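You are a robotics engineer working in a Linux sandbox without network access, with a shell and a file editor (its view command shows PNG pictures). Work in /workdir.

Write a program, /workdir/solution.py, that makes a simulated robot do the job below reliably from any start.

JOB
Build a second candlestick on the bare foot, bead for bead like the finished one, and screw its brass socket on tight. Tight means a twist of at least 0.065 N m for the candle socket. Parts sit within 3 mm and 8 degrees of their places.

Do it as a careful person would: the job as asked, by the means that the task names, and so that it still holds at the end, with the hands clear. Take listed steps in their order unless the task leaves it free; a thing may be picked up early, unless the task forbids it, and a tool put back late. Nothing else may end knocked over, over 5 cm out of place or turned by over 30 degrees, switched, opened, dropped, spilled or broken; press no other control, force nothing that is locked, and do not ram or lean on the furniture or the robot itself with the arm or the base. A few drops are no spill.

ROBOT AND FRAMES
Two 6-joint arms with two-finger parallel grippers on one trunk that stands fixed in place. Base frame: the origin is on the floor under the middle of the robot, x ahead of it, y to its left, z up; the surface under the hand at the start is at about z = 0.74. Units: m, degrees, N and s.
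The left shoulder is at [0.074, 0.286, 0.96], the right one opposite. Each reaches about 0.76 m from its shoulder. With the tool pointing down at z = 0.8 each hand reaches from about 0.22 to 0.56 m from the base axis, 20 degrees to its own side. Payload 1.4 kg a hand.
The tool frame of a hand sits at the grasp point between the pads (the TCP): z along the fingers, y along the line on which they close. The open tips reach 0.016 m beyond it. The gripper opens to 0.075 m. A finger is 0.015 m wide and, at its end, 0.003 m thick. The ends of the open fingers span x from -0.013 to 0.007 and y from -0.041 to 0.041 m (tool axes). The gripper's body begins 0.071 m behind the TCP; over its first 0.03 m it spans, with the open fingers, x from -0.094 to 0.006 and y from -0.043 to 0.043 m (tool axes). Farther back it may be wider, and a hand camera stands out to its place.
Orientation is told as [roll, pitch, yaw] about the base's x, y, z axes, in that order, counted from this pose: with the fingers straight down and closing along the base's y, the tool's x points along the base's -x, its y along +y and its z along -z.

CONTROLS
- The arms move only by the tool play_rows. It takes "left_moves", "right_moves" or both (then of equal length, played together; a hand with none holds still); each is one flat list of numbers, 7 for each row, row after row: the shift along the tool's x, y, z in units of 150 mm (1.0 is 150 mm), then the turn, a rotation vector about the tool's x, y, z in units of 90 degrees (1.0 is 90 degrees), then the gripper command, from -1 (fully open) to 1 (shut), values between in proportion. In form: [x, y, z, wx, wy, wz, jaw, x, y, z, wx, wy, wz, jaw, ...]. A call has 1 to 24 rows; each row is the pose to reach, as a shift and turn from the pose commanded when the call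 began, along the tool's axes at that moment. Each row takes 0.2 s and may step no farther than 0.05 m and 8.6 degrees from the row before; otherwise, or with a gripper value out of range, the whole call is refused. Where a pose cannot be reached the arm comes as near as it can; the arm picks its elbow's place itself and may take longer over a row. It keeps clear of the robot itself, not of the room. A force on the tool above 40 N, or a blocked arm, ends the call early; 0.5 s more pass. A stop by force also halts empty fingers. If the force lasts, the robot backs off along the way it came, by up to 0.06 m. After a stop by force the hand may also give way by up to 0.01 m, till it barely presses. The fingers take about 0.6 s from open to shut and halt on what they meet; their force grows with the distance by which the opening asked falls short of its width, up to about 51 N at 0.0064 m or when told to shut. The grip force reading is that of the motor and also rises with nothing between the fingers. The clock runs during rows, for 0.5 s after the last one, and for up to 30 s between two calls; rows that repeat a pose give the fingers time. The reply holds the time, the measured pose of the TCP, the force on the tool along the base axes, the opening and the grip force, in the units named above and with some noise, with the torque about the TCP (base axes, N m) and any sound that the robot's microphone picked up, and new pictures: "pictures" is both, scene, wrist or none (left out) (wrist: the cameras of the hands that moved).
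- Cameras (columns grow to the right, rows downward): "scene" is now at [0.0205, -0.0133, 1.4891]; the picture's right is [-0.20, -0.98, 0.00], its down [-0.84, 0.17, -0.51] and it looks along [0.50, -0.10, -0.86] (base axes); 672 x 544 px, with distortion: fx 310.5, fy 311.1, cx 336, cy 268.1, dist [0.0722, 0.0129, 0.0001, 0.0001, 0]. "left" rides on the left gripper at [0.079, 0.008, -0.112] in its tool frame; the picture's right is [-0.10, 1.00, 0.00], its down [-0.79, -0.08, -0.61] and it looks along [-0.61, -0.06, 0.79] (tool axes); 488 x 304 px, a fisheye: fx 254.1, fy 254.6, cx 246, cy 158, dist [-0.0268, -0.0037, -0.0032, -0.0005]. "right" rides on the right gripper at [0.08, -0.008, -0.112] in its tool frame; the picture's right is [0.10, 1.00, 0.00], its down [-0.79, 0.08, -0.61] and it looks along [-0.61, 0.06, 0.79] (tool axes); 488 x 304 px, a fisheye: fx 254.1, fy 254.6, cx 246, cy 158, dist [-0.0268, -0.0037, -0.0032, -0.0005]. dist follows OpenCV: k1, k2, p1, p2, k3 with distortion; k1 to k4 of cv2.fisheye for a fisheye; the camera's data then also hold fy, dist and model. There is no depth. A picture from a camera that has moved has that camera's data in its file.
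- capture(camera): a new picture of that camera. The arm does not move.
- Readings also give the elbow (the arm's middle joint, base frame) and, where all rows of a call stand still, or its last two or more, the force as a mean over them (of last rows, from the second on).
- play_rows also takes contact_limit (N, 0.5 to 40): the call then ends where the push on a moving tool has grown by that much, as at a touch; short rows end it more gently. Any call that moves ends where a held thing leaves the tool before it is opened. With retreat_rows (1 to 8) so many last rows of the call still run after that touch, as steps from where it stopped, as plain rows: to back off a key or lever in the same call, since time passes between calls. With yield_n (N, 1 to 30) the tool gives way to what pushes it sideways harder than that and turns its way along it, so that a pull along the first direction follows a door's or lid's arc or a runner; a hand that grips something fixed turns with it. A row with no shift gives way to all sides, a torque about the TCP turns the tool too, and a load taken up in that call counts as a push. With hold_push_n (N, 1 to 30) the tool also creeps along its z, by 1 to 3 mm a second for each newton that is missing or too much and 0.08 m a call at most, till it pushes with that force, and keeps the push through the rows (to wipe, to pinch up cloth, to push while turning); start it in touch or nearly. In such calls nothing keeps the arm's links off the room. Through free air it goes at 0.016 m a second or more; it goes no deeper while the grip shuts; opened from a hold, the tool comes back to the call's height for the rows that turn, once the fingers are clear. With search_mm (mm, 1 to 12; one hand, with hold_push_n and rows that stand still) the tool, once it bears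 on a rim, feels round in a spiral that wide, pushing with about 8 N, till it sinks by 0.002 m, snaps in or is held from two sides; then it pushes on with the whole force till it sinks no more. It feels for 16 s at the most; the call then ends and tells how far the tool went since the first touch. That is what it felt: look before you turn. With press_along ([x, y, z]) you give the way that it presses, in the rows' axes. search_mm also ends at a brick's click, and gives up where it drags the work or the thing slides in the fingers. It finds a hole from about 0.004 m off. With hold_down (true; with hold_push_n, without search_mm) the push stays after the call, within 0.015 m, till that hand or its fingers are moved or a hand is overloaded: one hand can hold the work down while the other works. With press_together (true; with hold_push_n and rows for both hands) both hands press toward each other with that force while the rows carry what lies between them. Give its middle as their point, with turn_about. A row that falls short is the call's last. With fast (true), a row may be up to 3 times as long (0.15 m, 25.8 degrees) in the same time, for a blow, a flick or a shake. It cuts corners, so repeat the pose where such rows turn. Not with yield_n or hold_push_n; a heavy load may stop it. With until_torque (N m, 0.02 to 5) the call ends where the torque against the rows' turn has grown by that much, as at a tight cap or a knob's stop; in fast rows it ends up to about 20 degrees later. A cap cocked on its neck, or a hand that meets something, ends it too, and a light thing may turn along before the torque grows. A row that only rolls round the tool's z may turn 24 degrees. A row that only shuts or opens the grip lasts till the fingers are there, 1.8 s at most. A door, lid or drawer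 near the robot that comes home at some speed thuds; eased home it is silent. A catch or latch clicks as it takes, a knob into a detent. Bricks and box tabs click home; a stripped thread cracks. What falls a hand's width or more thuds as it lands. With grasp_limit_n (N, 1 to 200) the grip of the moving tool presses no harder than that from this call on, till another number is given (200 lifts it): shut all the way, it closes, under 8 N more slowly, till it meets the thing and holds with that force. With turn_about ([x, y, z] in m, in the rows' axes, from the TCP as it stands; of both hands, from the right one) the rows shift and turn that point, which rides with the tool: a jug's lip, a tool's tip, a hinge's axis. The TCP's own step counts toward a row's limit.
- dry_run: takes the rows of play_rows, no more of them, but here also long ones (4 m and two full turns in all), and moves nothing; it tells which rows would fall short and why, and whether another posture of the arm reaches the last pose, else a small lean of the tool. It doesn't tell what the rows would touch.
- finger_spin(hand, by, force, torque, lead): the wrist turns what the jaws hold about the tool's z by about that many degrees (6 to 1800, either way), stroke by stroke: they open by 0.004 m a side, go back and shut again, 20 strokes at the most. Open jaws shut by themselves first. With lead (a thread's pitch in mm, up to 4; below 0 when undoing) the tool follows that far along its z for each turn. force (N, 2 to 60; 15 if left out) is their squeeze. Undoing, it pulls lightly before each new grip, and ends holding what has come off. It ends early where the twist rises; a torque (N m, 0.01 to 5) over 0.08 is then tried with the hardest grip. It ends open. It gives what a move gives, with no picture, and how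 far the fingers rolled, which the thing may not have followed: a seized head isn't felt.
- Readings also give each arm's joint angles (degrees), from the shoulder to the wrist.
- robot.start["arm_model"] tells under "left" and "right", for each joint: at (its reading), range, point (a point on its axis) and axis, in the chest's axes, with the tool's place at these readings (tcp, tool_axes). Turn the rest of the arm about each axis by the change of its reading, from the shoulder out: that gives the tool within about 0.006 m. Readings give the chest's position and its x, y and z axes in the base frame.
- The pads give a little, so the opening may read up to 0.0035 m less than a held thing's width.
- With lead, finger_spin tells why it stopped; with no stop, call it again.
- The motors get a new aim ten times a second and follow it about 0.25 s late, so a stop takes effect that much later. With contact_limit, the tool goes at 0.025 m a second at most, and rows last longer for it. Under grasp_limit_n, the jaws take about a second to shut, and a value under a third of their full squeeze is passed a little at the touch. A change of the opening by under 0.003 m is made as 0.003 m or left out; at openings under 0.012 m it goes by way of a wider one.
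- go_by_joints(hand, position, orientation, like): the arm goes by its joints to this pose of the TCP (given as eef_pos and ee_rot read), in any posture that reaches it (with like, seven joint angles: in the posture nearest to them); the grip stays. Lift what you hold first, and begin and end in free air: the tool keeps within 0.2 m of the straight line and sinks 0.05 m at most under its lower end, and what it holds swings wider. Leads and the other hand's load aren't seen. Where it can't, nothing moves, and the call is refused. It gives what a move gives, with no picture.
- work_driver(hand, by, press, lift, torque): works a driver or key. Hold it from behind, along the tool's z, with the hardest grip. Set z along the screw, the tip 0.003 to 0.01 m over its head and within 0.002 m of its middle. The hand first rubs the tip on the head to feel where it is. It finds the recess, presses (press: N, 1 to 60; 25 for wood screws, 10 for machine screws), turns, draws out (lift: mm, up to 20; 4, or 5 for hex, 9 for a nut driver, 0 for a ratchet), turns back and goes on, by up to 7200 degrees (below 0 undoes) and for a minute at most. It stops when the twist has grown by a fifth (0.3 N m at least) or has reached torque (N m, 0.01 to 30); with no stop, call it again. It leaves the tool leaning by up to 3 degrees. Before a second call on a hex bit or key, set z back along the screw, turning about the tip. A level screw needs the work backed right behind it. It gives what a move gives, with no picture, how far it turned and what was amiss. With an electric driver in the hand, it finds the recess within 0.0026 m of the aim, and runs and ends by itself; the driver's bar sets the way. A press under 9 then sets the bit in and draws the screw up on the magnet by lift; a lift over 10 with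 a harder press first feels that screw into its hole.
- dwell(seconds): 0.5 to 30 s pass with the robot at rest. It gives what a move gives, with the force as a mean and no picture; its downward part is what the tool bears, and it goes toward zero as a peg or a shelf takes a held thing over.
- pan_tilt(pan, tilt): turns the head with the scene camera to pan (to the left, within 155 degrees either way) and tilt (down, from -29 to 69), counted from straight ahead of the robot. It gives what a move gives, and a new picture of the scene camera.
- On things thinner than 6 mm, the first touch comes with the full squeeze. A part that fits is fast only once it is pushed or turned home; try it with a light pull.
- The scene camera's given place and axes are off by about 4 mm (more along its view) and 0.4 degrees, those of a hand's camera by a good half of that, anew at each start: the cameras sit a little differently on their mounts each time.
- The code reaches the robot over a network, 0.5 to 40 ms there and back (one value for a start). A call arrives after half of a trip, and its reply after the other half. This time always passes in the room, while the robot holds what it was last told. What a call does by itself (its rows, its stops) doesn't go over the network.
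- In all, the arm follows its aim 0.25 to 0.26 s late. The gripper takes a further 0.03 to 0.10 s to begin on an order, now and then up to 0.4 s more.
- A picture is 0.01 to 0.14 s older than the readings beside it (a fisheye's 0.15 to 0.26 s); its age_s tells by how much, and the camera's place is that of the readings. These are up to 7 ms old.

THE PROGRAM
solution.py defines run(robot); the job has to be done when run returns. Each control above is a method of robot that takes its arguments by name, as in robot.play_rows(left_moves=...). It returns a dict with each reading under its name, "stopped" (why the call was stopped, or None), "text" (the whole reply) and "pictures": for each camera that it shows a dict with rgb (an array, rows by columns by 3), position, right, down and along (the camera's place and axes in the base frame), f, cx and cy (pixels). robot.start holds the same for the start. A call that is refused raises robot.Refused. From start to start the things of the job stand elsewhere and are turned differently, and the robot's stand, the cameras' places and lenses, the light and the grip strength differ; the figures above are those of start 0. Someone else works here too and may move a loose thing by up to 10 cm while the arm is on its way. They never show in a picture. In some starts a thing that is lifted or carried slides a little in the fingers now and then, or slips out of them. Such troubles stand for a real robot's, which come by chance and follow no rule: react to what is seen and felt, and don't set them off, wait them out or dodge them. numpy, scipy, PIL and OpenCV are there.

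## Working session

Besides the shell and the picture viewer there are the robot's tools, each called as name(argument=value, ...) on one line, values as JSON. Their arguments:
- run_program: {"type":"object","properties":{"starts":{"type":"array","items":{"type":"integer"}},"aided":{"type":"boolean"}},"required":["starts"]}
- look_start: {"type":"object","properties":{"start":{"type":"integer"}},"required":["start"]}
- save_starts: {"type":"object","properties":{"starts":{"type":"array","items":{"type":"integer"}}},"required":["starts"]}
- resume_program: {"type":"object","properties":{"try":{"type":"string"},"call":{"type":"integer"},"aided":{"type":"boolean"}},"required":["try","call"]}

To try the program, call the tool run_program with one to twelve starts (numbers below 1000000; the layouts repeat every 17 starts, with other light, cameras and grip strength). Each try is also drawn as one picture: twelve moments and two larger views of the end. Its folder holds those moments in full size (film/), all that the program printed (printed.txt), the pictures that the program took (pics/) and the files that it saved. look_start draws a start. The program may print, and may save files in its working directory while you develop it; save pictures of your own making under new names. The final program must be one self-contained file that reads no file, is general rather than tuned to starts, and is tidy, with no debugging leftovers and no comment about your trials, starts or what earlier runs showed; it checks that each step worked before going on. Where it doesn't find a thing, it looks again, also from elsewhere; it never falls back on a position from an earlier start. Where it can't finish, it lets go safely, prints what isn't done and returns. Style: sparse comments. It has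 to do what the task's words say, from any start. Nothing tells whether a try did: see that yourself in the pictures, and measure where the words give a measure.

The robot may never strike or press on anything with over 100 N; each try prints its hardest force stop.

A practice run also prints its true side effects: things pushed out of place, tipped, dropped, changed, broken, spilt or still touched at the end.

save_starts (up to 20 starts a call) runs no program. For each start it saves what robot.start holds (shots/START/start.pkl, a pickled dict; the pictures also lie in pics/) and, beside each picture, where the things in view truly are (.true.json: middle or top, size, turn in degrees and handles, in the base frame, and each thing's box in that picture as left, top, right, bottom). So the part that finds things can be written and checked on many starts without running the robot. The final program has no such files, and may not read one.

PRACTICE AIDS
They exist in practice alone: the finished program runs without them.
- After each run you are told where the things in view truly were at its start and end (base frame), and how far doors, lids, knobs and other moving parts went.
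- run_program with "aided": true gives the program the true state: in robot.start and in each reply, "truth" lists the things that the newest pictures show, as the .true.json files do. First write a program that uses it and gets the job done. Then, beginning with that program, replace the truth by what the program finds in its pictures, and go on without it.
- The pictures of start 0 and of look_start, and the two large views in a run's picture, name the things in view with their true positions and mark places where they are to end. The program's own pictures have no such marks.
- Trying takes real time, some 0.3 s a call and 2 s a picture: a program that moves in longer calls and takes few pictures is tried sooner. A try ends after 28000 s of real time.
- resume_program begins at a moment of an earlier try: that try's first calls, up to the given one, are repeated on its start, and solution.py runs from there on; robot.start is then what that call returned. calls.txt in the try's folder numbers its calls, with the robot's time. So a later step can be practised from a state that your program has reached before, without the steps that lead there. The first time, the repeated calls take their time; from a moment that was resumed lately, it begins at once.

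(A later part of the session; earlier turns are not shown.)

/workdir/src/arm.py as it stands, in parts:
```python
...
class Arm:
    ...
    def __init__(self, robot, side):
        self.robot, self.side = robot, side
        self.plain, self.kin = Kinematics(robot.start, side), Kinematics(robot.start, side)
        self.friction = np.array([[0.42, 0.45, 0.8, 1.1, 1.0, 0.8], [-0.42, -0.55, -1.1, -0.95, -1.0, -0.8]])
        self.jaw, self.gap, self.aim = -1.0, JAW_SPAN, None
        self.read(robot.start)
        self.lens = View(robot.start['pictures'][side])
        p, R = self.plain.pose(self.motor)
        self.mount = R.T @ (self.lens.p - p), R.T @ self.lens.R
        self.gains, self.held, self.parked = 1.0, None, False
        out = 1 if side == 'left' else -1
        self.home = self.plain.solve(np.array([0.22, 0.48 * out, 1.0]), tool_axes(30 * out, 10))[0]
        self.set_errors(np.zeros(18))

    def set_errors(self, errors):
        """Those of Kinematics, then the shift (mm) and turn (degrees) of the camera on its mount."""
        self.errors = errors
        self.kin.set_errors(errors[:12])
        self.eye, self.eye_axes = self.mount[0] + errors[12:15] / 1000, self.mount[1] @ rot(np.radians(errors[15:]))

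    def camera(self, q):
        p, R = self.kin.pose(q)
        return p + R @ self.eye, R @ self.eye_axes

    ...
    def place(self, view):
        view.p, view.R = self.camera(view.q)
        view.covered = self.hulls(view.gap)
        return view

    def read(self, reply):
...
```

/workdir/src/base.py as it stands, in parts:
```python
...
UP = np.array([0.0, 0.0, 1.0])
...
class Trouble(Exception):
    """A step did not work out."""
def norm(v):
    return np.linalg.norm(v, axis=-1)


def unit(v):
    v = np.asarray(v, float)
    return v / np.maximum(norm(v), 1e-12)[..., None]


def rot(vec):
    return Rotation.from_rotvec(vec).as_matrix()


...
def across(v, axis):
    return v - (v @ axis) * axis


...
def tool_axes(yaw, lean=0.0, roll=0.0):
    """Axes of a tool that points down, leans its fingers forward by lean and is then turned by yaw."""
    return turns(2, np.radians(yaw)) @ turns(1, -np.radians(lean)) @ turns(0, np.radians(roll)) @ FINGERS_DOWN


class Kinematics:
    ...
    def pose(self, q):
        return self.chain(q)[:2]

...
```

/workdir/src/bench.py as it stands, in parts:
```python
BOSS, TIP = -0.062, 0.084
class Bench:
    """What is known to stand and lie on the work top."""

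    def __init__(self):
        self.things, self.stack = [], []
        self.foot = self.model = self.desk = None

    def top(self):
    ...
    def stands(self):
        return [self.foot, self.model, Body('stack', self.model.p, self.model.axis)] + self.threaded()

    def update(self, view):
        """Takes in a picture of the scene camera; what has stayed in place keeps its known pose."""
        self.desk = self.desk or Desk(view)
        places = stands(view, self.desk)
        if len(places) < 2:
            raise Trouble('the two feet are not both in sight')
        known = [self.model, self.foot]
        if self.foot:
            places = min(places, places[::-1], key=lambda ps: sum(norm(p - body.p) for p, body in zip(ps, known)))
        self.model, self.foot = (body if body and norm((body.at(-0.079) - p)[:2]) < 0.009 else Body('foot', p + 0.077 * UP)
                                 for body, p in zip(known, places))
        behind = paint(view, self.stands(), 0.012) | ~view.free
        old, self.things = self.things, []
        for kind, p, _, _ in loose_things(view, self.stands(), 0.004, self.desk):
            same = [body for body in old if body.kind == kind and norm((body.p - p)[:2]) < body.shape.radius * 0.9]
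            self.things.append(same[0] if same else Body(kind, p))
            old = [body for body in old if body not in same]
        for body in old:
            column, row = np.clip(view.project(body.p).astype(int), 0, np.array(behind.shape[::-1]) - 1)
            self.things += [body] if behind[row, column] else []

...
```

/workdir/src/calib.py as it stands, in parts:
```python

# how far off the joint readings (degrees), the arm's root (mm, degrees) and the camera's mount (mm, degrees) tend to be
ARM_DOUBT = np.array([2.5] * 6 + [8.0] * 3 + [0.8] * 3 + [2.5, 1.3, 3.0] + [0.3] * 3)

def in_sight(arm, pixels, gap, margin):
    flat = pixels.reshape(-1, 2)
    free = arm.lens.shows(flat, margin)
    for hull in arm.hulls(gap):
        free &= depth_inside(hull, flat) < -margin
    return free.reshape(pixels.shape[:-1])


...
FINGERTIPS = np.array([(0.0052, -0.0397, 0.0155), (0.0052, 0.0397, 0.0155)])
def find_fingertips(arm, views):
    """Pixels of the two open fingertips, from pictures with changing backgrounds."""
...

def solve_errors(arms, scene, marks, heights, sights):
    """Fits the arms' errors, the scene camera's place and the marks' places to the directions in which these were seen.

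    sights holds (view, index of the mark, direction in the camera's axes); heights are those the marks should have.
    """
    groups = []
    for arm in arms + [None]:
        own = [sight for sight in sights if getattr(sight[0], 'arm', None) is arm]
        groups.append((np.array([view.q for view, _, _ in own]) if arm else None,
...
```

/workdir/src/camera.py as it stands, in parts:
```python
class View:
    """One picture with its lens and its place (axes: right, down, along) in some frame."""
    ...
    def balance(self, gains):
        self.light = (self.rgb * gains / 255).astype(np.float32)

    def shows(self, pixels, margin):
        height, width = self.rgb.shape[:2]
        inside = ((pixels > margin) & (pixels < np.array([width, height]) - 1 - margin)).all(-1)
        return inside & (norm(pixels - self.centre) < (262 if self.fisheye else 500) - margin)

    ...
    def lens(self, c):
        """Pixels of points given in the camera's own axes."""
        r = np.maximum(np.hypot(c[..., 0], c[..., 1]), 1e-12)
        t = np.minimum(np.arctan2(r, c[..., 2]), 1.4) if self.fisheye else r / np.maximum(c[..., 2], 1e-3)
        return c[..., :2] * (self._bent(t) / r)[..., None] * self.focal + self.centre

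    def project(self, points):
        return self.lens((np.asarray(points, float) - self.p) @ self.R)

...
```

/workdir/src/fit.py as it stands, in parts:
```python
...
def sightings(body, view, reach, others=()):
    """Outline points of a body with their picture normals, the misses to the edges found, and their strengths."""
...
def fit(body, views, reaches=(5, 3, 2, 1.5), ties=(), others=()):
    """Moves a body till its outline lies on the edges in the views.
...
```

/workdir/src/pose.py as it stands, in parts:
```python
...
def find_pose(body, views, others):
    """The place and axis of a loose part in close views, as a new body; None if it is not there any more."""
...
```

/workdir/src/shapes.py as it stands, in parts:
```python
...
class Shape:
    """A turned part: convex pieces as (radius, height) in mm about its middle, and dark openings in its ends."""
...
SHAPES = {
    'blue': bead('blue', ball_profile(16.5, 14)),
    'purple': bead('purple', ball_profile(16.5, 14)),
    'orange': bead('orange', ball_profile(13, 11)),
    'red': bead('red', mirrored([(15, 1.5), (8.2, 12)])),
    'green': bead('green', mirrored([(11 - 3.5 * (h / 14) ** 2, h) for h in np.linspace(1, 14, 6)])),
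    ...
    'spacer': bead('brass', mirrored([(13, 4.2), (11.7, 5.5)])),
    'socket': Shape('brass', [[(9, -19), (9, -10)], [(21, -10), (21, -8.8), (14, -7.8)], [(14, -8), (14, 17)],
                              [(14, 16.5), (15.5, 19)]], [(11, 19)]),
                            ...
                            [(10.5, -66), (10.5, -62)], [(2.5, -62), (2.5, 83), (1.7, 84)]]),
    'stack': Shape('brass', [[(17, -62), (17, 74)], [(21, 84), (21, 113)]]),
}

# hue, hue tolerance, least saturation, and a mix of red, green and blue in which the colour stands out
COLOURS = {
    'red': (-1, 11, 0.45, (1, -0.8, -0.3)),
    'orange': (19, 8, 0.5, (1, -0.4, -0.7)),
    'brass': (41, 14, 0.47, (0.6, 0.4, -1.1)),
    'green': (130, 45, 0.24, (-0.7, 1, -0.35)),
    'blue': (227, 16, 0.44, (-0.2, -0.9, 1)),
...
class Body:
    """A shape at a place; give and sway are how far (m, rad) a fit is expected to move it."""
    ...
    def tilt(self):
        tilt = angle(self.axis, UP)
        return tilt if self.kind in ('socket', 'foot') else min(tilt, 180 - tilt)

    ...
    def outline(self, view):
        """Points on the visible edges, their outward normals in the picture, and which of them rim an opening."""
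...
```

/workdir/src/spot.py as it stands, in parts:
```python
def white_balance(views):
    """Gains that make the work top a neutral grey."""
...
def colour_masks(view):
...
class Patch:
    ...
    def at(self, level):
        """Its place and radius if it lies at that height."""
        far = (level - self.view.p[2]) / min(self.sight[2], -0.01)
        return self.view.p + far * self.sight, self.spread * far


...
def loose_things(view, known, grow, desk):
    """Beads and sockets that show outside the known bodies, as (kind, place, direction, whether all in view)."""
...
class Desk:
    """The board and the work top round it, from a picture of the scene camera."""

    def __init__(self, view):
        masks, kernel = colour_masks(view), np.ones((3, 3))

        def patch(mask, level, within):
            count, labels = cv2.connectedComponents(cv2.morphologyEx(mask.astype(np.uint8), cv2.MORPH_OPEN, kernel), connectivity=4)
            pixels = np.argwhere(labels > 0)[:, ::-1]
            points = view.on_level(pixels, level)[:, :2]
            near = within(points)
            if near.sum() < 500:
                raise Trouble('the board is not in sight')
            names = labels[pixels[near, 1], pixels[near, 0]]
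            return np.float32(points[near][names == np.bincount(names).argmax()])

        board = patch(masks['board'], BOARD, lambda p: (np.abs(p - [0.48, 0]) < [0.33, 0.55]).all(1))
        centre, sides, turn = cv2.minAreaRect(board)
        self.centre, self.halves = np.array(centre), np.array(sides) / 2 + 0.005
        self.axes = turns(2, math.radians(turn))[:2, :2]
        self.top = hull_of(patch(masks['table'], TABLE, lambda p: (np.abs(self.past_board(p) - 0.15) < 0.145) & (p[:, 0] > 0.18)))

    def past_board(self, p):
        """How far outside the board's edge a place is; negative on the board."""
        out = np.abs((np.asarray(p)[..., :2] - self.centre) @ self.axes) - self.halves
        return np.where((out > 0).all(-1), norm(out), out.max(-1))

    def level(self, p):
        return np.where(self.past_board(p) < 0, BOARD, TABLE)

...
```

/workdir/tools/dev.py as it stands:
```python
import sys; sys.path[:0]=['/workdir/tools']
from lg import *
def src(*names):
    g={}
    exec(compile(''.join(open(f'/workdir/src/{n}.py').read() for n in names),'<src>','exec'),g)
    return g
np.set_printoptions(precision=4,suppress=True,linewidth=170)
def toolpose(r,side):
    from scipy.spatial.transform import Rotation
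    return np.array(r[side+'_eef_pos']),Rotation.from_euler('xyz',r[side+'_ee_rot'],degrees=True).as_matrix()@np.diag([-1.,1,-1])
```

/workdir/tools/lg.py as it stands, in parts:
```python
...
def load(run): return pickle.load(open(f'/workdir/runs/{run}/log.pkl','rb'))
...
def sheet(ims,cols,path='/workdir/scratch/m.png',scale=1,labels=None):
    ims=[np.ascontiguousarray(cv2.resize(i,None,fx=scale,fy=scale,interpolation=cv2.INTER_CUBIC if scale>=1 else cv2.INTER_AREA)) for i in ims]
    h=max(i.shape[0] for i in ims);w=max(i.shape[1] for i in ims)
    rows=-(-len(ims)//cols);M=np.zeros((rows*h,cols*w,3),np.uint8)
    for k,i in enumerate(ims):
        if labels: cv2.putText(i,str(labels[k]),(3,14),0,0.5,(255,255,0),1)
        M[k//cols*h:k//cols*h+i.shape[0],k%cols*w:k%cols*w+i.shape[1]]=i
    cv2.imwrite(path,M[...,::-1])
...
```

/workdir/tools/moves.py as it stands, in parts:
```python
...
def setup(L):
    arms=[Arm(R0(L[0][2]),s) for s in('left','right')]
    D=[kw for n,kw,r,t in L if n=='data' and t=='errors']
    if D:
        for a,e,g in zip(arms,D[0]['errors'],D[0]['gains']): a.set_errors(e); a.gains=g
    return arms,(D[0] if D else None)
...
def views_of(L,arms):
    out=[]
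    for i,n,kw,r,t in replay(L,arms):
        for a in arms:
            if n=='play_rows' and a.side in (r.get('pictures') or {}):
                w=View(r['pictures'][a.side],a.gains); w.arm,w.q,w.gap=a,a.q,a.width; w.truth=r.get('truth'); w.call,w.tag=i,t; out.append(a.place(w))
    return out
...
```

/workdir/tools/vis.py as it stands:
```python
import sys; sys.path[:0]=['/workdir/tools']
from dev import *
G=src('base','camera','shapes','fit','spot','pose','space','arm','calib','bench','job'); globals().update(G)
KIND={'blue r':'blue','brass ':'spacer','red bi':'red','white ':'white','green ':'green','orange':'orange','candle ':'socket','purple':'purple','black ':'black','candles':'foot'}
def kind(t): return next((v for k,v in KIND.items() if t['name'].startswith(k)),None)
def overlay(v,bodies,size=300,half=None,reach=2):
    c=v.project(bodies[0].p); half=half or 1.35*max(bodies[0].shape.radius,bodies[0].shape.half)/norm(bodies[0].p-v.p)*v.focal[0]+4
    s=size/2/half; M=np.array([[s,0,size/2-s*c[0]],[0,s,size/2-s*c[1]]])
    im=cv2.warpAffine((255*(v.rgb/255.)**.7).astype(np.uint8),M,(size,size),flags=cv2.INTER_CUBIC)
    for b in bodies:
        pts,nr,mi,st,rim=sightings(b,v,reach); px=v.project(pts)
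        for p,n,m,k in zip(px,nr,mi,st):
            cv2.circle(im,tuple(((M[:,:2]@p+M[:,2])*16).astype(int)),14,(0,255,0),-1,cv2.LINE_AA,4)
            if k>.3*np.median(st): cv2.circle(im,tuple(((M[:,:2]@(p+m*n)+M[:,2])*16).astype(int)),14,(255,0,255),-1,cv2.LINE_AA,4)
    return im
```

```bash
cd /workdir && python3 - <<'E'
s=open('src/calib.py').read()
a=s.index('# how far off the joint'); b=s.index('def in_sight')
s=s[:a]+'''# usual size and spread of the errors of the joint readings (degrees), the arm's root and the camera's mount (mm, degrees)
ARM_USUAL = np.array([0, 0.3, -0.1, 0, 0, 0, 0, 0, -1.8, 0, -1.05, 0, 0, 0, 0, 0, 0, 0])
ARM_DOUBT = np.array([0.6, 0.5, 0.6, 2.6, 2.2, 2.2, 12, 5, 3, 0.4, 0.4, 0.2, 1.6, 1.3, 2.4, 0.25, 0.2, 0.2])


'''+s[b:]
a=s.index('def solve_errors')
s=s[:a]+'''class Calibration:
    """Fits the arms' errors, the scene camera's place and the places of marks to the directions in which these were seen."""

    def __init__(self, arms, scene):
        self.arms, self.scene, self.given = arms, scene, (scene.p, scene.R)
        self.doubt = np.concatenate([ARM_DOUBT, ARM_DOUBT, [5, 5, 6, 0.4, 0.4, 0.4]])
        self.x = np.zeros(len(self.doubt))
        self.middles = [arm.plain.solve(np.array([0.4, 0.5 * arm.plain.root[1], 0.87]), tool_axes(0))[0] for arm in arms]

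    def apply(self, x):
        x = x * self.doubt
        for arm, errors in zip(self.arms, x[:36].reshape(2, 18)):
            arm.set_errors(ARM_USUAL + errors)
        self.scene.p, self.scene.R = self.given[0] + x[36:39] / 1000, self.given[1] @ rot(np.radians(x[39:]))

    def solve(self, marks, sights, sharpness, scales):
        """marks are (place, height, how far that may be off); sights are (view, mark's index, direction in the camera's axes)."""
        places, heights, gives = (np.array(column) for column in zip(*marks))
        groups = []
        for arm in self.arms + [None]:
            own = [sight for sight in sights if getattr(sight[0], 'arm', None) is arm]
            if own:
                groups.append((arm, np.array([view.q for view, _, _ in own]) if arm else None,
                               np.array([i for _, i, _ in own]), unit([way for _, _, way in own])))

        def misses(x):
            self.apply(x[:42])
            points, parts = places + 0.03 * x[42:].reshape(-1, 3), []
            for arm, q, index, ways in groups:
                p, R = arm.camera(q) if arm else (self.scene.p, self.scene.R)
                parts.append((unit(((points[index] - p)[:, None] @ R)[:, 0]) - ways)[:, :2].ravel() / (sharpness if arm else 0.003))
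            for arm, q in zip(self.arms, self.middles):
                parts.append((arm.lens.lens((FINGERTIPS - arm.eye) @ arm.eye_axes) - arm.tips).ravel() / 0.35)
                parts.append((arm.kin.pose(q)[0] - arm.plain.pose(q)[0]) / [0.0025, 0.005, 0.002])
            return np.concatenate(parts + [(points[:, 2] - heights) / gives])

        x = np.concatenate([self.x, np.zeros(places.size)])
        for scale in scales:
            miss, step = misses(x), np.zeros(len(x))
            slopes = np.stack([(misses(x + change) - miss) / 1e-3 for change in np.eye(len(x)) * 1e-3], 1)
            for _ in range(3):
                weight = 1 / (1 + ((miss + slopes @ step) / scale) ** 2)
                step = -np.linalg.solve(slopes.T * weight @ slopes + np.eye(len(x)), slopes.T @ (weight * miss) + x)
            x = x + step
        self.x, self.miss = x[:42], float(np.percentile(np.abs(misses(x)), 70))
        return places + 0.03 * x[42:].reshape(-1, 3)

    def learn(self, views):
        """First by patches of colour, then by the outlines of the beads."""
        bench = Bench(self.scene)
        found = [thing for thing in loose_things(self.scene, bench.stands(), 0.004, bench.desk) if thing[0] != 'socket']
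        if len(found) < 4:
            raise Trouble('too few beads are in sight')
        beads = [Body(kind, p) for kind, p, _, _ in found]
        first = [(self.scene, i, way) for i, (_, _, way, _) in enumerate(found)]
        for grow, near, scales in ((0.015, 0.045, (100, 20, 8, 4)), (0.004, 0.012, (8, 4, 2.5, 2))):
            sights = []
            for view in views:
                for kind, p, way, whole in loose_things(view.arm.place(view), bench.stands(), grow, bench.desk):
                    misses = [norm(bead.p - p) if bead.kind == kind else 1 for bead in beads]
                    sights += [(view, int(np.argmin(misses)), way)] if whole and min(misses) < near else []
            marks = [(bead.p, bench.desk.level(bead.p) + bead.shape.half, 0.001 if bench.is_level(bead) else 0.004) for bead in beads]
            for bead, p in zip(beads, self.solve(marks, first + sights, 0.002, scales)):
                bead.p = p
            bench = Bench(self.scene)
        marks, outlined = [], []
        for i, bead in enumerate(beads):
            own = sorted((view.arm.place(view) for view, k, _ in sights if k == i), key=lambda view: -norm(view.p - bead.p))
            others = bench.stands() + [other for other in beads if other is not bead]
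            bead = own and find_pose(bead, own[-3:], others) or bead
            upright = bead.score > 0.5 and bead.tilt() < 12 and bench.is_level(bead)
            marks.append((bead.p, bench.desk.level(bead.p) + bead.shape.half, 0.0003 if upright else 0.005))
            for view in own:
                seen = fit(Body(bead.kind, bead.p, UP if upright else bead.axis, 0.003, 0.02), [view], (3, 2, 1.5), others=others)
                outlined += [(view, i, (seen.p - view.p) @ view.R)] if seen.score > 0.55 else []
        self.solve(marks, first + outlined, 0.0013, (4, 2.5, 2))
        self.count = [sum(view.arm is arm for view, _, _ in outlined) for arm in self.arms]
'''
open('src/calib.py','w').write(s)
s=open('src/bench.py').read()
s=s.replace('''    def __init__(self):
        self.things, self.stack = [], []
        self.foot = self.model = self.desk = None
''','''    def __init__(self, view):
        self.things, self.stack = [], []
        self.foot, self.model, self.desk = None, None, Desk(view)
        self.update(view)
''').replace("        self.desk = self.desk or Desk(view)\n","")
s=s.replace('''    def update(self''','''    def is_level(self, body):
        """Whether it lies wholly on the board or wholly off it."""
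        return abs(self.desk.past_board(body.p)) > body.shape.radius + 0.004

    def update(self''')
open('src/bench.py','w').write(s)
E
sed -i 's/self.set_errors(np.zeros(18))/self.set_errors(ARM_USUAL)/' src/arm.py
cat > scratch/k1.py <<'E'
import sys,time,pickle; sys.path.insert(0,'/workdir/tools')
from moves import *
np.set_printoptions(precision=1)
def calibrated(run):
    L=load(run); arms,D=setup(L)
    for a in arms: a.set_errors(ARM_USUAL)
    pic=[r for n,kw,r,t in L if n=='pan_tilt'][0]['pictures']['scene']; scene=View(pic,white_balance([View(pic)]))
    V=views_of(L,arms); tour=V[:14]
    for a in arms:
        own=[v for v in tour if v.arm is a]; a.gains=white_balance(own)
        for v in V:
            if v.arm is a: v.balance(a.gains)
        a.tips=find_fingertips(a,own)
    c=Calibration(arms,scene); t0=time.time(); c.learn(tour); c.time=time.time()-t0
    for v in V: v.arm.place(v)
    return L,arms,scene,V,c,D
if __name__=='__main__':
  R={};ims=[];lab=[]
  for d in sorted(glob.glob('runs/01[56]_*')):
    L,arms,scene,V,c,D=calibrated(d[5:]); bench=Bench(scene); out={}
    for v in V[14:]:
        if v.tag=='close': out.setdefault(L[v.call+1][1]['index'],[]).append(v)
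    rows=[]
    for i,views in out.items():
        if i<2: continue
        k,p=D['bodies'][i]; b=min([x for x in bench.things if x.kind==k],key=lambda x:norm(x.p-p),default=None)
        T=[t for t in views[-1].truth if kind(t)==k]
        if not T or b is None: continue
        t=min(T,key=lambda t:norm(b.p-t['centre']))
        f=find_pose(b,views,[x for x in bench.things if x is not b]+bench.stands())
        if f is None: continue
        tt=t['tilt'] if k=='socket' else min(t['tilt'],180-t['tilt'])
        px=[(v.project(fit(Body(k,f.p,f.axis,.003,.02),[v],(3,2,1.5)).p)-v.project(f.p)) for v in views]
        rows.append((k,(f.p-t['centre'])*1000,tt,f.tilt(),f.score,f,views,np.abs(px).max()))
    g=np.median([r[1] for r in rows],0)*[1,1,0]
    print(d[5:],'miss %.2f'%c.miss,c.count,'%.1fs'%c.time,'shift',g[:2],'z',np.array([r[1][2] for r in rows]),'px',np.array([r[7] for r in rows]))
    for k,e,tt,ft,sc,f,views,_ in rows:
        R.setdefault(k,[]).append([*(e-g),ft-tt,sc])
        if abs(tt-ft)>7 or norm(e-g)>3:
            print('   BAD',k,e-g,'tilt %d/%d score %.2f'%(tt,ft,sc),len(views)); ims+=[overlay(v,[f],150) for v in views[:2]]; lab+=[d[14:]+k]*len(views[:2])
  for k,v in R.items(): v=np.array(v); print(k,len(v),'med',np.median(v[:,:4],0),'sd',v[:,:4].std(0),'score %.2f min %.2f'%(np.median(v[:,4]),v[:,4].min()))
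  if ims: sheet(ims,8,labels=lab)
E
python3 scratch/k1.py
```

```text
015_start0 miss 0.40 [38, 33] 3.4s shift [-1.7 -1.1] z [-0.7 -1.1  0.2 -1.  -0.1 -0.   0.1  0. ] px [0.4 0.7 0.1 0.2 0.3 0.2 0.3 0.9]
016_start35 miss 0.44 [25, 33] 3.3s shift [-2.4 -0.3] z [ 0.3  0.6  1.3  0.3 -0.1  0.4  1.3] px [0.4 0.4 0.7 0.2 0.4 0.2 0.2]
016_start37 miss 0.53 [36, 28] 3.2s shift [-2.6  1.7] z [-0.4 -0.4  0.1 -0.4 -2.2 -0.8 -0.7 -2.3] px [0.4 0.2 0.3 0.2 0.  0.3 0.1 0.3]
016_start39 miss 0.51 [24, 25] 2.9s shift [0.3 4.3] z [ 0.2  0.3  0.1  0.2 -0.4 -0.2 -1. ] px [0.4 0.2 0.1 0.4 0.1 0.6 0.1]
016_start41 miss 0.49 [35, 26] 3.3s shift [-1.3 -1.7] z [-0.2 -0.1  0.3 -0.7 -1.5 -0.3  0.2 -0.8] px [0.4 0.2 0.4 1.3 0.2 0.2 0.6 0.2]
016_start42 miss 0.58 [27, 41] 3.4s shift [-0.8 -0.8] z [-0.3  0.1 -0.3 -0.9 -0.1 -0.6 -0.9] px [0.4 0.2 0.2 0.  0.4 1.3 0.2]
016_start43 miss 0.43 [34, 32] 3.3s shift [-0.6  1.6] z [-0.9 -0.8 -0.2  0.5  0.1 -0.  -2.4] px [0.4 0.3 0.3 0.5 0.4 0.3 0.1]
   BAD socket [ 3.3  2.3 -2.4] tilt 0/1 score 0.79 1
016_start46 miss 0.54 [28, 24] 3.0s shift [-1.6 -3.3] z [ 0.1  0.4  0.1  0.6 -1.4 -0.2  0.2 -1.2] px [0.8 0.5 0.6 0.7 0.3 0.4 0.8 0.3]
016_start48 miss 0.56 [41, 29] 3.4s shift [-3.4  0. ] z [-1.1 -0.3 -1.1 -1.8 -0.5 -0.9 -0.4] px [1.5 0.4 0.3 0.7 0.  0.1 0.1]
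016_start50 miss 0.60 [29, 31] 3.2s shift [-3.8 -0. ] z [-1.6 -0.4 -1.5 -1.2 -2.5 -0.9 -3.5] px [0.1 0.1 0.2 0.7 0.6 0.4 0.3]
   BAD spacer [ 0.3 -1.9 -3.5] tilt 55/56 score 0.58 2
blue 10 med [-0.5  0.4 -0.4  0.8] sd [0.9 0.5 0.6 0.8] score 0.71 min 0.44
socket 9 med [ 0.6  0.4 -0.8  1.1] sd [1.  0.8 1.2 1.7] score 0.34 min 0.23
red 10 med [ 0.4 -0.3 -0.4  1.8] sd [0.7 0.7 0.5 0.8] score 0.71 min 0.58
orange 9 med [ 0.   0.  -0.4  2.1] sd [0.9 0.3 0.8 1.5] score 0.77 min 0.60
green 9 med [-0.  -0.3 -0.2  1.2] sd [0.6 0.6 0.6 2.1] score 0.61 min 0.41
spacer 18 med [ 0.  -0.  -0.3  0.8] sd [1.  0.7 1.1 2.1] score 0.64 min 0.52
white 9 med [-0.   0.1 -0.1  1.4] sd [0.8 0.3 0.5 0.8] score 0.69 min 0.40
```

```bash
cd /workdir
cat > scratch/k2.py <<'E'
import sys; sys.path.insert(0,'/workdir/scratch')
from k1 import *
import copyreg
cache={}
for d in sorted(glob.glob('runs/01[56]_*')):
    L,arms,scene,V,c,D=calibrated(d[5:])
    cache[d[5:]]=([a.errors for a in arms],[a.gains for a in arms],scene.p,scene.R)
pickle.dump(cache,open('scratch/cal.pkl','wb'))
E
python3 scratch/k2.py
cat > tools/cached.py <<'E'
import sys,time,pickle; sys.path.insert(0,'/workdir/tools')
from moves import *
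CAL=pickle.load(open('/workdir/scratch/cal.pkl','rb'))
def cached(run):
    L=load(run); arms,D=setup(L); E,Gs,p,R=CAL[run]
    for a,e,g in zip(arms,E,Gs): a.set_errors(e); a.gains=g
    pic=[r for n,kw,r,t in L if n=='pan_tilt'][0]['pictures']['scene']; scene=View(pic,white_balance([View(pic)])); scene.p,scene.R=p,R
    V=views_of(L,arms); out={}
    for v in V[14:]:
        if v.tag=='close': out.setdefault(L[v.call+1][1]['index'],[]).append(v)
    return L,arms,scene,V,out,D,Bench(scene)
E
cat > scratch/k3.py <<'E'
import sys; sys.path.insert(0,'/workdir/tools')
from cached import *
np.set_printoptions(precision=1)
ims=[]
for run in list(CAL)[:10]:
    L,arms,scene,V,out,D,b=cached(run)
    for i in (0,1):
        v=out[i][0]; body=[b.model,b.foot][i]
        f=fit(Body('foot',body.p,UP,.005,.02 if i==0 else .1),out[i],(8,5,3,2,1.5),others=[Body('stack',body.p)] if i==0 else [])
        T=[t for w in out[i] for t in w.truth if norm((f.p-t['centre'])[:2])<.03]
        print(run,i,'%.2f'%f.score,'%.1f'%f.tilt(),(f.p-body.p)*1000,[((f.p-t['centre'])*1000,t['tilt']) for t in T[:1]])
        if len(ims)<8 or run[-2:] in('42','43','46'): ims.append(overlay(v,[f],260))
sheet(ims,7)
E
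python3 scratch/k3.py
```

```text
015_start0 0 0.75 0.4 [-2.2 -0.4  7.3] [(array([ -1.2,  -0.4, -11.7]), 0)]
015_start0 1 0.86 0.0 [-2.   0.3  7.5] [(array([-2. , -1.7,  2.5]), 0)]
016_start35 0 0.82 0.7 [-4.3 -1.7  7.5] [(array([ -2.3,   0.3, -11.5]), 0)]
016_start35 1 0.81 0.4 [ 1.5 -1.4  7.2] [(array([-1.5, -0.4,  2.2]), 0)]
016_start37 0 0.79 0.4 [-6.  -0.8  6.8] [(array([ -2. ,   2.2, -12.2]), 0)]
016_start37 1 0.80 0.0 [-4.   0.2  7.6] [(array([-2. ,  1.2,  2.6]), 0)]
016_start39 0 0.75 0.2 [-3.9 -0.5  5.9] [(array([ -1.9,   5.5, -13.1]), 0)]
016_start39 1 0.86 0.1 [-2.   0.1  5.9] [(array([0. , 5.1, 0.9]), 0)]
016_start41 0 0.84 0.7 [-5.2 -1.   6.2] [(array([ -2.2,  -2. , -12.8]), 0)]
016_start41 1 0.88 0.2 [-1.2 -1.4  5.7] [(array([-1.2, -2.4,  0.7]), 0)]
016_start42 0 0.83 0.6 [-2.8 -4.   6.1] [(array([ -0.8,  -2. , -12.9]), 0)]
016_start42 1 0.83 9.5 [12.2  1.6  3. ] [(array([-0.8, -0.4,  1. ]), 10)]
016_start43 0 0.84 1.1 [-4.4  1.1  6.8] [(array([ -1.4,   4.1, -12.2]), 0)]
016_start43 1 0.83 11.9 [-15.   -0.7   6.4] [(array([-1. ,  0.3,  3.4]), 12)]
016_start46 0 0.81 0.7 [-4.  -1.5  6.7] [(array([ -2. ,  -4.5, -12.3]), 0)]
016_start46 1 0.03 1.8 [-1.1  1.  -1.9] []
016_start48 0 0.72 1.2 [-1.8  1.4  6.2] [(array([ -2.8,   1.4, -12.8]), 0)]
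016_start48 1 0.82 0.3 [-0.9 -1.2  7.8] [(array([-2.9, -2.2,  2.8]), 0)]
016_start50 0 0.66 0.6 [-1.3  2.1  6. ] [(array([ -5.3,  -1.9, -13. ]), 0)]
016_start50 1 0.84 0.2 [0.6 2.4 4.5] [(array([-2.4, -0.6, -0.5]), 0)]
```

View /workdir/scratch/m.png

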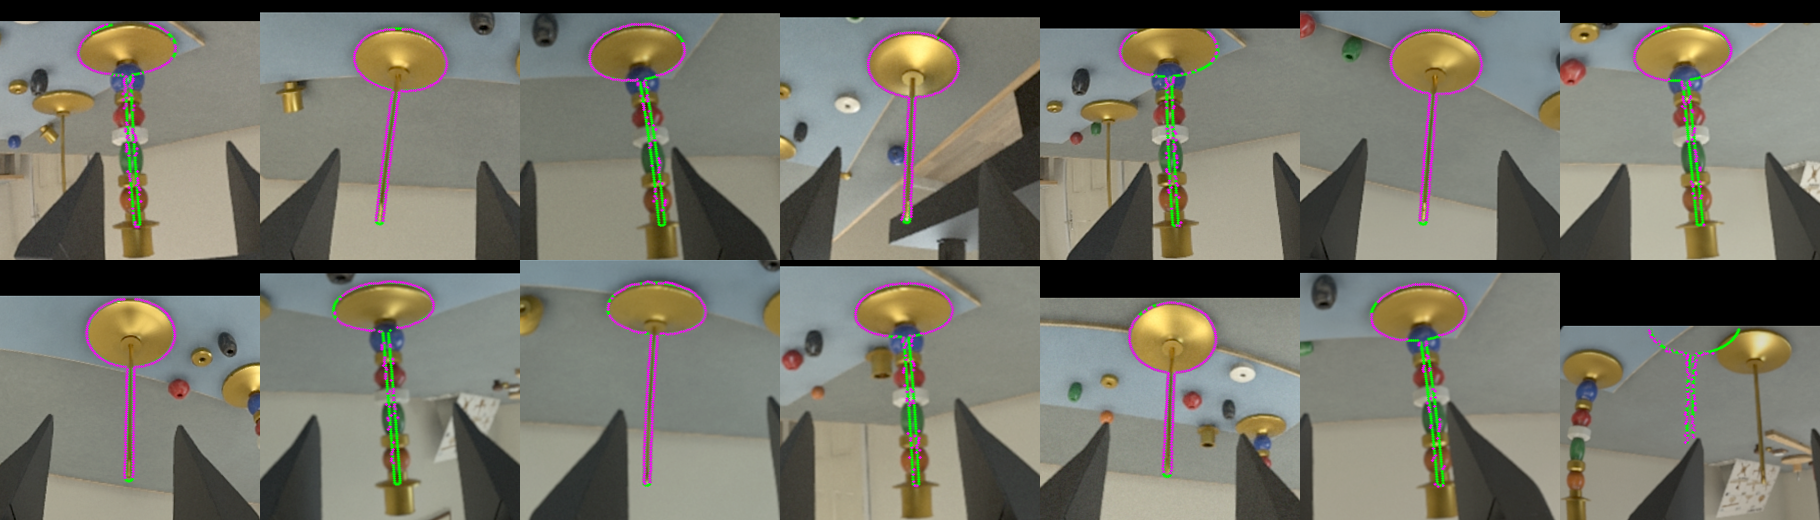

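```bash
cd /workdir && cat > scratch/k4.py <<'E'
import sys; sys.path.insert(0,'/workdir/tools')
from cached import *
np.set_printoptions(precision=1)
ims=[]; C=[]
for run in list(CAL)[:10]:
    L,arms,scene,V,out,D,b=cached(run)
    if run[-2:] in ('46',): continue
    f=fit(Body('foot',b.foot.p,UP,.005,.1),out[1],(8,5,3,2,1.5))
    T=[t for w in out[1] for t in w.truth if norm((f.p-t['centre'])[:2])<.03][0]
    so=[i for i,(k,p) in enumerate(D['bodies']) if k=='socket'][0]
    s=[x for x in b.things if x.kind=='socket'][0]; sv=out.get(so,[]); s=find_pose(s,sv,[x for x in b.things if x is not s]+b.stands()) if sv else None
    ST=[t for w in sv for t in w.truth if kind(t)=='socket']
    C.append((run,f,out[1],T,s,sv,ST and ST[-1]))
if __name__=='__main__':
  for run,f,views,T,s,sv,ST in C[:3]:
    g=Body('foot',f.p,f.axis); g.p[2]=T['centre'][2]
    v=views[0]; 
    class B: pass
    for h,half in((-.075,75),(.08,14)):
        c=v.project(g.at(h)); sc=150/half; M=np.array([[sc,0,150-sc*c[0]],[0,sc,150-sc*c[1]]]); im=cv2.warpAffine((255*(v.rgb/255.)**.7).astype(np.uint8),M,(300,300),flags=cv2.INTER_CUBIC)
        for p in v.project(f.outline(v)[0]): cv2.circle(im,tuple(((M[:,:2]@p+M[:,2])*16).astype(int)),10,(0,255,0),-1,cv2.LINE_AA,4)
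        ims.append(im)
  for run,f,views,T,s,sv,ST in C[:6]:
    if s: ims+=[overlay(v,[s],300) for v in sv]
  sheet(ims,6)
E
python3 scratch/k4.py
```

```text
(no output)
```

View /workdir/scratch/m.png

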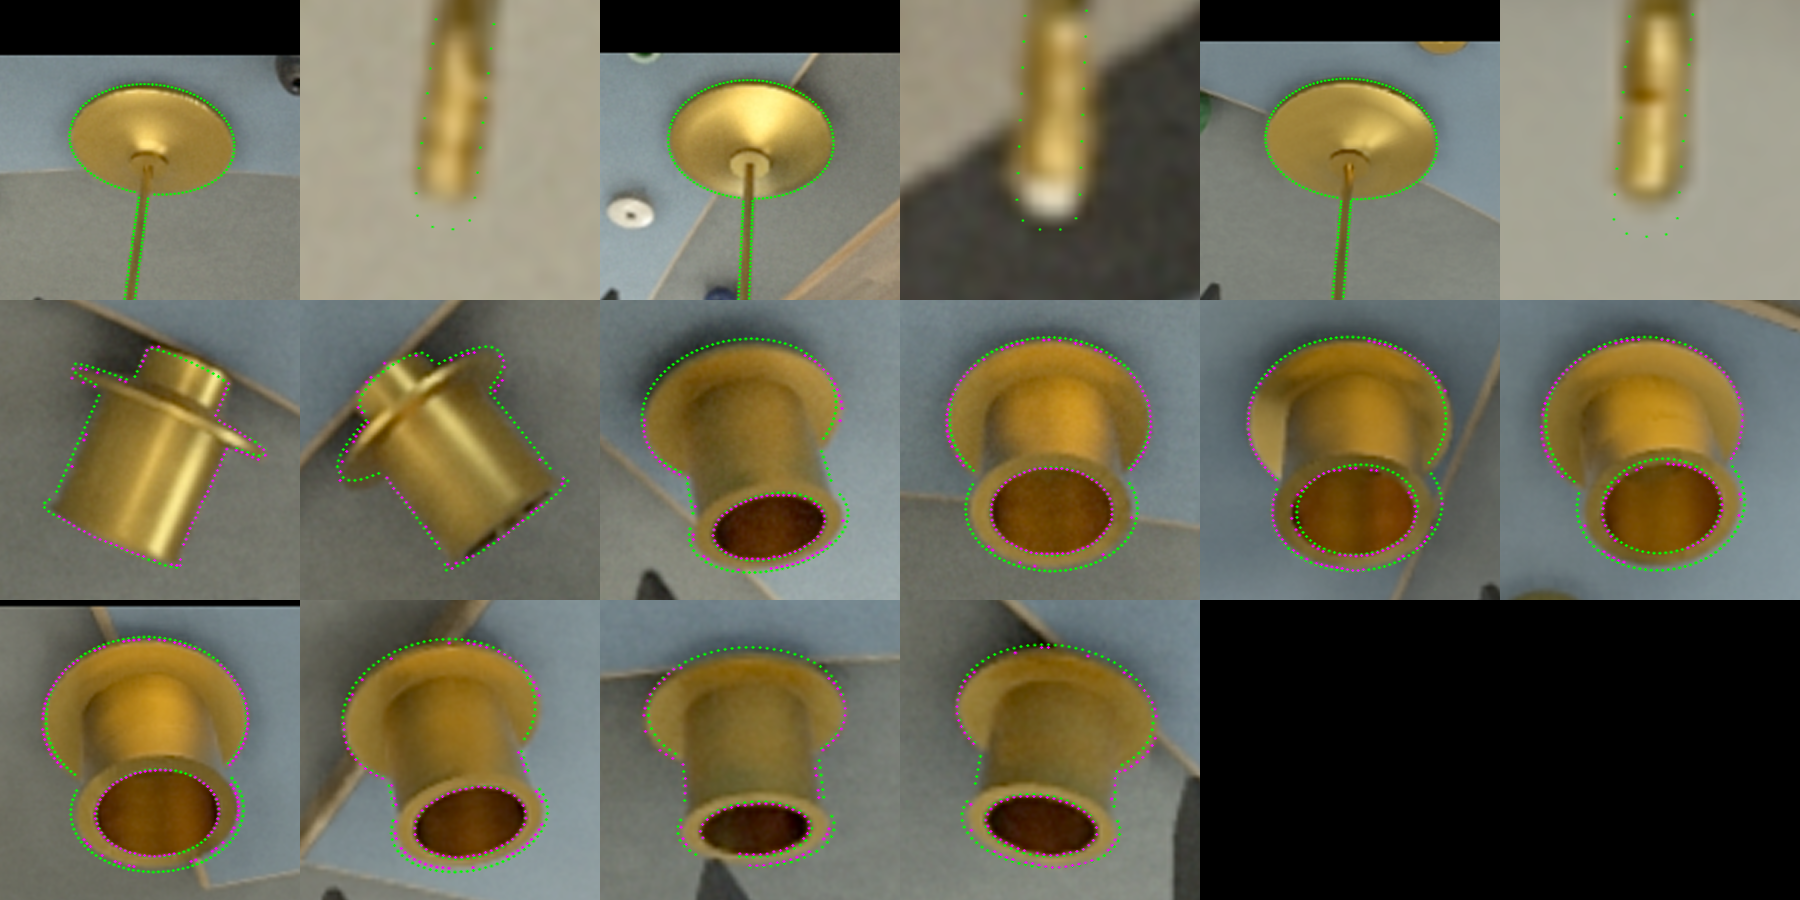

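```bash
cd /workdir && cat > scratch/k5.py <<'E'
import sys; sys.path.insert(0,'/workdir/scratch')
from k4 import *
np.set_printoptions(precision=2)
def socket(x):
    rs,d0,rd,dt,dz,rc,rl,l0,ro=x
    return Shape('brass',[[(rs,-19),(rs,d0)],[(rs,d0),(rd,d0+dz),(rd,d0+dz+dt)],[(rc,d0+dz+dt),(rc,l0)],[(rc,l0),(rl,l0+1),(rl,18.5),(rl-.5,19)]],[(ro,19)])
def foot(x):
    r,lo,hi,r2,h2=x
    return Shape('brass',[[(r,lo),(r,hi),(r2,h2),(11,-65.5)],[(10.5,-66),(10.5,-62)],[(2.5,-62),(2.5,83),(1.7,84)]])
def cost(kind_,shape,items):
    SHAPES[kind_]=shape; tot=[]; dz=[]
    for b,views,z in items:
        f=fit(Body(kind_,b.p,b.axis,.004,.05),views,(3,2,1.5),ties=[(UP,z,.0002)] if kind_=='foot' else [])
        e=np.concatenate([(lambda s:np.minimum(s[3]/(0.5*np.percentile(s[3],70)+.004),1)**2*np.exp(-.5*(s[2]/.9)**2))(sightings(f,v,2.5)) for v in views])
        tot.append(e.mean()); dz.append(f.p[2]-z)
    return np.mean(tot),np.mean(dz)*1000
def descend(kind_,make,x,items,steps):
    x=np.array(x,float); best=cost(kind_,make(x),items); print(best)
    for st in steps:
        for i in range(len(x)):
            for sg in(1,-1):
                moved=False
                while True:
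                    y=x.copy(); y[i]+=sg*st; c=cost(kind_,make(y),items)
                    if c[0]>best[0]+.001: x,best,moved=y,c,True
                    else: break
                if moved: break
        print(x,best)
descend('socket',socket,[9,-10,21,1.2,1,14,15,16.5,11],[(s,sv,ST['centre'][2]) for run,f,views,T,s,sv,ST in C if s and len(sv)==2],(.8,.5,.3))
descend('foot',foot,[48,-82,-78,30,-72],[(f,views,T['centre'][2]) for run,f,views,T,s,sv,ST in C],(1,.5,.3))
E
python3 scratch/k5.py
```

```text
(np.float64(0.6812512454617129), np.float64(-0.26883615308516606))
[ 9.  -9.2 21.   1.2  1.  13.2 15.  17.3 11. ] (np.float64(0.7557017459951927), np.float64(-0.17031914664013467))
[ 8.5 -9.2 21.   1.2  1.  13.2 15.  17.8 11. ] (np.float64(0.7618218415117378), np.float64(-0.2119934580919271))
[ 8.5 -9.2 21.   1.5  1.  13.2 14.7 18.1 11. ] (np.float64(0.7884089755833339), np.float64(-0.27255209974939654))
(np.float64(0.8648310344095164), np.float64(-0.006742364395326581))
[ 48. -81. -78.  30. -72.] (np.float64(0.8762120686517725), np.float64(-0.03666128501032972))
[ 48. -81. -78.  30. -72.] (np.float64(0.8762120686517725), np.float64(-0.03666128501032972))
[ 48. -81. -78.  30. -72.] (np.float64(0.8762120686517725), np.float64(-0.03666128501032972))
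```

```bash
cd /workdir && python3 - <<'E'
s=open('src/shapes.py').read()
a=s.index("    'socket': Shape("); b=s.index("    'stack': Shape")
s=s[:a]+"""    'socket': Shape('brass', [[(8.5, -19), (8.5, -9.2)], [(8.5, -9.2), (21, -8.2), (21, -6.7)], [(13.2, -6.7), (13.2, 18)],
                              [(13.2, 18), (14.5, 18.3), (14.5, 19)]], [(11, 19)]),
    'foot': Shape('brass', [[(40, -84), (48, -81), (48, -78), (30, -72), (11, -65.5)],
                            [(10.5, -66), (10.5, -62)], [(2.5, -62), (2.5, 83), (1.7, 84)]]),
"""+s[b:]
open('src/shapes.py','w').write(s)
E
cat > src/model.py <<'E'


def find_stand(rough, views, desk, others, bare):
    """The pose of a foot in close views; near the board's edge it may lean on it."""
    base = rough.at(-0.079)
    past, trials = desk.past_board(base), []
    outward = unit([desk.past_board(base + step) - past for step in np.eye(3) * 0.001])
    for tilt in (0, 0.19) if bare and abs(past) < 0.06 else (0,):
        axis = unit(UP + tilt * outward)
        trial = Body('foot', base + 0.079 * axis, axis, 0.006, 0.1 if bare else 0.02)
        screens = others if bare else others + [Body('stack', trial.p)]
        trials.append(fit(trial, views, (10, 6, 4, 2.5, 1.5), others=screens))
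    return max(trials, key=lambda trial: trial.score)


def read_beads(stand, views):
    """The beads on a stand from the foot up to the socket, and how well the least clear of them shows."""
    heights = BOSS + 0.001 * (np.arange(190) + 0.5)
    hits, seen = {name: 0 for name in COLOURS}, 1e-6
    for view in views:
        front = unit(across(view.p - stand.p, stand.axis))
        spots = 0.011 * front + np.outer([-0.005, 0, 0.005], np.cross(front, stand.axis))
        pixels = view.project(stand.at(heights[:, None])[:, None] + spots)
        columns, rows = np.moveaxis(np.clip(pixels.round().astype(int), 0, np.array(view.rgb.shape[1::-1]) - 1), -1, 0)
        _, sat, value = np.moveaxis(cv2.cvtColor(view.light, cv2.COLOR_RGB2HSV), -1, 0)
        masks = dict(colour_masks(view), white=(sat < 0.25) & (value > 0.22), black=(sat < 0.45) & (value < 0.2))
        free = view.free[rows, columns]
        seen = seen + free.sum(1)
        for name in COLOURS:
            hits[name] = hits[name] + (masks[name][rows, columns] & free).sum(1)
    share = {name: hit / seen for name, hit in hits.items()}
    best = {0: (0.0, [], 1.0)}
    for top in range(145):
        if top in best:
            total, kinds, least = best[top]
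            for kind in BEADS:
                shape = SHAPES[kind]
                length = round(2000 * shape.half)
                run = share[shape.colour][top:top + length]
                longer = (total + run.sum() - 0.3 * length, kinds + [kind], min(least, run.mean()))
                best[top + length] = max(longer, best.get(top + length, longer))
    ends = [(total + share['brass'][top:top + 30].sum() - 0.5 * share['brass'][top + 44:].sum(), kinds, least)
            for top, (total, kinds, least) in best.items() if 128 <= top <= 143]
    return max(ends)[1:]
E
python3 - <<'E'
s=open('/workdir/src/shapes.py').read()
s=s.replace("\n# hue, hue tolerance","BEADS = [kind for kind in SHAPES if kind not in ('socket', 'foot', 'stack')]\n\n# hue, hue tolerance")
open('/workdir/src/shapes.py','w').write(s)
E
sed -i "s/'bench','job')/'bench','model','job')/" tools/vis.py
cat > scratch/k6.py <<'E'
import sys; sys.path.insert(0,'/workdir/tools')
from cached import *
np.set_printoptions(precision=1)
for run in list(CAL):
    L,arms,scene,V,out,D,b=cached(run); s=run
    for i in (0,1):
        f=find_stand([b.model,b.foot][i],out[i],b.desk,b.things,i==1)
        T=[t for w in out[i] for t in w.truth if norm((f.p-t['centre'])[:2])<.03]
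        s+=' | %.2f %.1f %s'%(f.score,f.tilt(),[((f.p-t['centre'])*1000+[0,0,14.5*(i==0)],t['tilt']) for t in T[:1]])
        if i==0: R=[read_beads(f,vs) for vs in (out[0],out[0][:1],out[0][1:])]
    print(s); print('    ',[(''.join(k[0] for k in ks),round(float(q),2)) for ks,q in R])
E
python3 scratch/k6.py; grep -h "held" runs/011_start4/notes.txt runs/010_start4/notes.txt 2>/dev/null | head
```

```text
015_start0 | 0.75 0.4 [(array([-1.6, -0.5,  0.9]), 0)] | 0.87 0.1 [(array([-2. , -1.7,  0.3]), 0)]
     [('bsrwgso', 0.74), ('bsrwgso', 0.75), ('bsrwgso', 0.7)]
016_start35 | 0.79 1.0 [(array([-2.8,  0.3,  1. ]), 0)] | 0.82 0.4 [(array([-1.5, -0.4,  0.1]), 0)]
     [('bsrwgso', 0.65), ('bsrwgso', 0.64), ('bsrwgso', 0.62)]
016_start37 | 0.78 0.2 [(array([-2.7,  2.2,  0.5]), 0)] | 0.80 0.1 [(array([-2. ,  1.2,  0.4]), 0)]
     [('bsrwgso', 0.74), ('bsrwgso', 0.78), ('bsrwgso', 0.71)]
016_start39 | 0.77 0.6 [(array([-2.6,  5.5, -0.7]), 0)] | 0.88 0.0 [(array([-0.,  5., -1.]), 0)]
     [('bsrwgso', 0.71), ('bsrwgso', 0.7), ('bsrwgso', 0.61)]
016_start41 | 0.76 1.0 [(array([-2.5, -2.3, -0.4]), 0)] | 0.89 0.1 [(array([-1.2, -2.4, -1.1]), 0)]
     [('bsrwgso', 0.65), ('bsrwgso', 0.64), ('bsrwgso', 0.65)]
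016_start42 | 0.80 1.3 [(array([-1.6, -2.6, -0.6]), 0)] | 0.84 9.6 [(array([-1.1, -0.4, -0.6]), 10)]
     [('bsrwgso', 0.64), ('bsrwgso', 0.7), ('bwrwgso', 0.25)]
016_start43 | 0.86 1.6 [(array([-1.6,  4.6,  0.1]), 0)] | 0.85 12.0 [(array([-0.6,  0.2,  1.1]), 12)]
     [('bsrwgso', 0.61), ('bsrwgso', 0.64), ('bsrwwwsso', 0.06)]
016_start46 | 0.79 1.1 [(array([-2.4, -4.8, -0. ]), 0)] | 0.05 7.8 []
     [('bsrwgso', 0.67), ('bsrwgso', 0.64), ('bsrwgso', 0.62)]
016_start48 | 0.68 1.5 [(array([-3.3,  2. , -0.3]), 0)] | 0.81 0.3 [(array([-2.8, -2.3,  0.5]), 0)]
     [('bsrwgso', 0.67), ('bsrwgso', 0.67), ('bsrwgso', 0.67)]
016_start50 | 0.59 0.6 [(array([-5.5, -1.4, -0.7]), 0)] | 0.85 0.3 [(array([-2.4, -0.6, -2.4]), 0)]
     [('bsrwgso', 0.68), ('bwrwgso', 0.17), ('bsrwgso', 0.72)]
held 0.0048 56.8 candlest [0.504, 0.039, 0.834] tilt 0 yaw -91.0
held 0.0273
held 0.0053 34.8 candlest [0.504, 0.039, 0.834] tilt 0 yaw -90.0
held 0.0326 13.6 blue rou [0.515, -0.072, 0.764] tilt 0 yaw 4.0
held 0.0 44.1 brass sp [0.404, 0.138, 0.755] tilt 0 yaw -90.0
```

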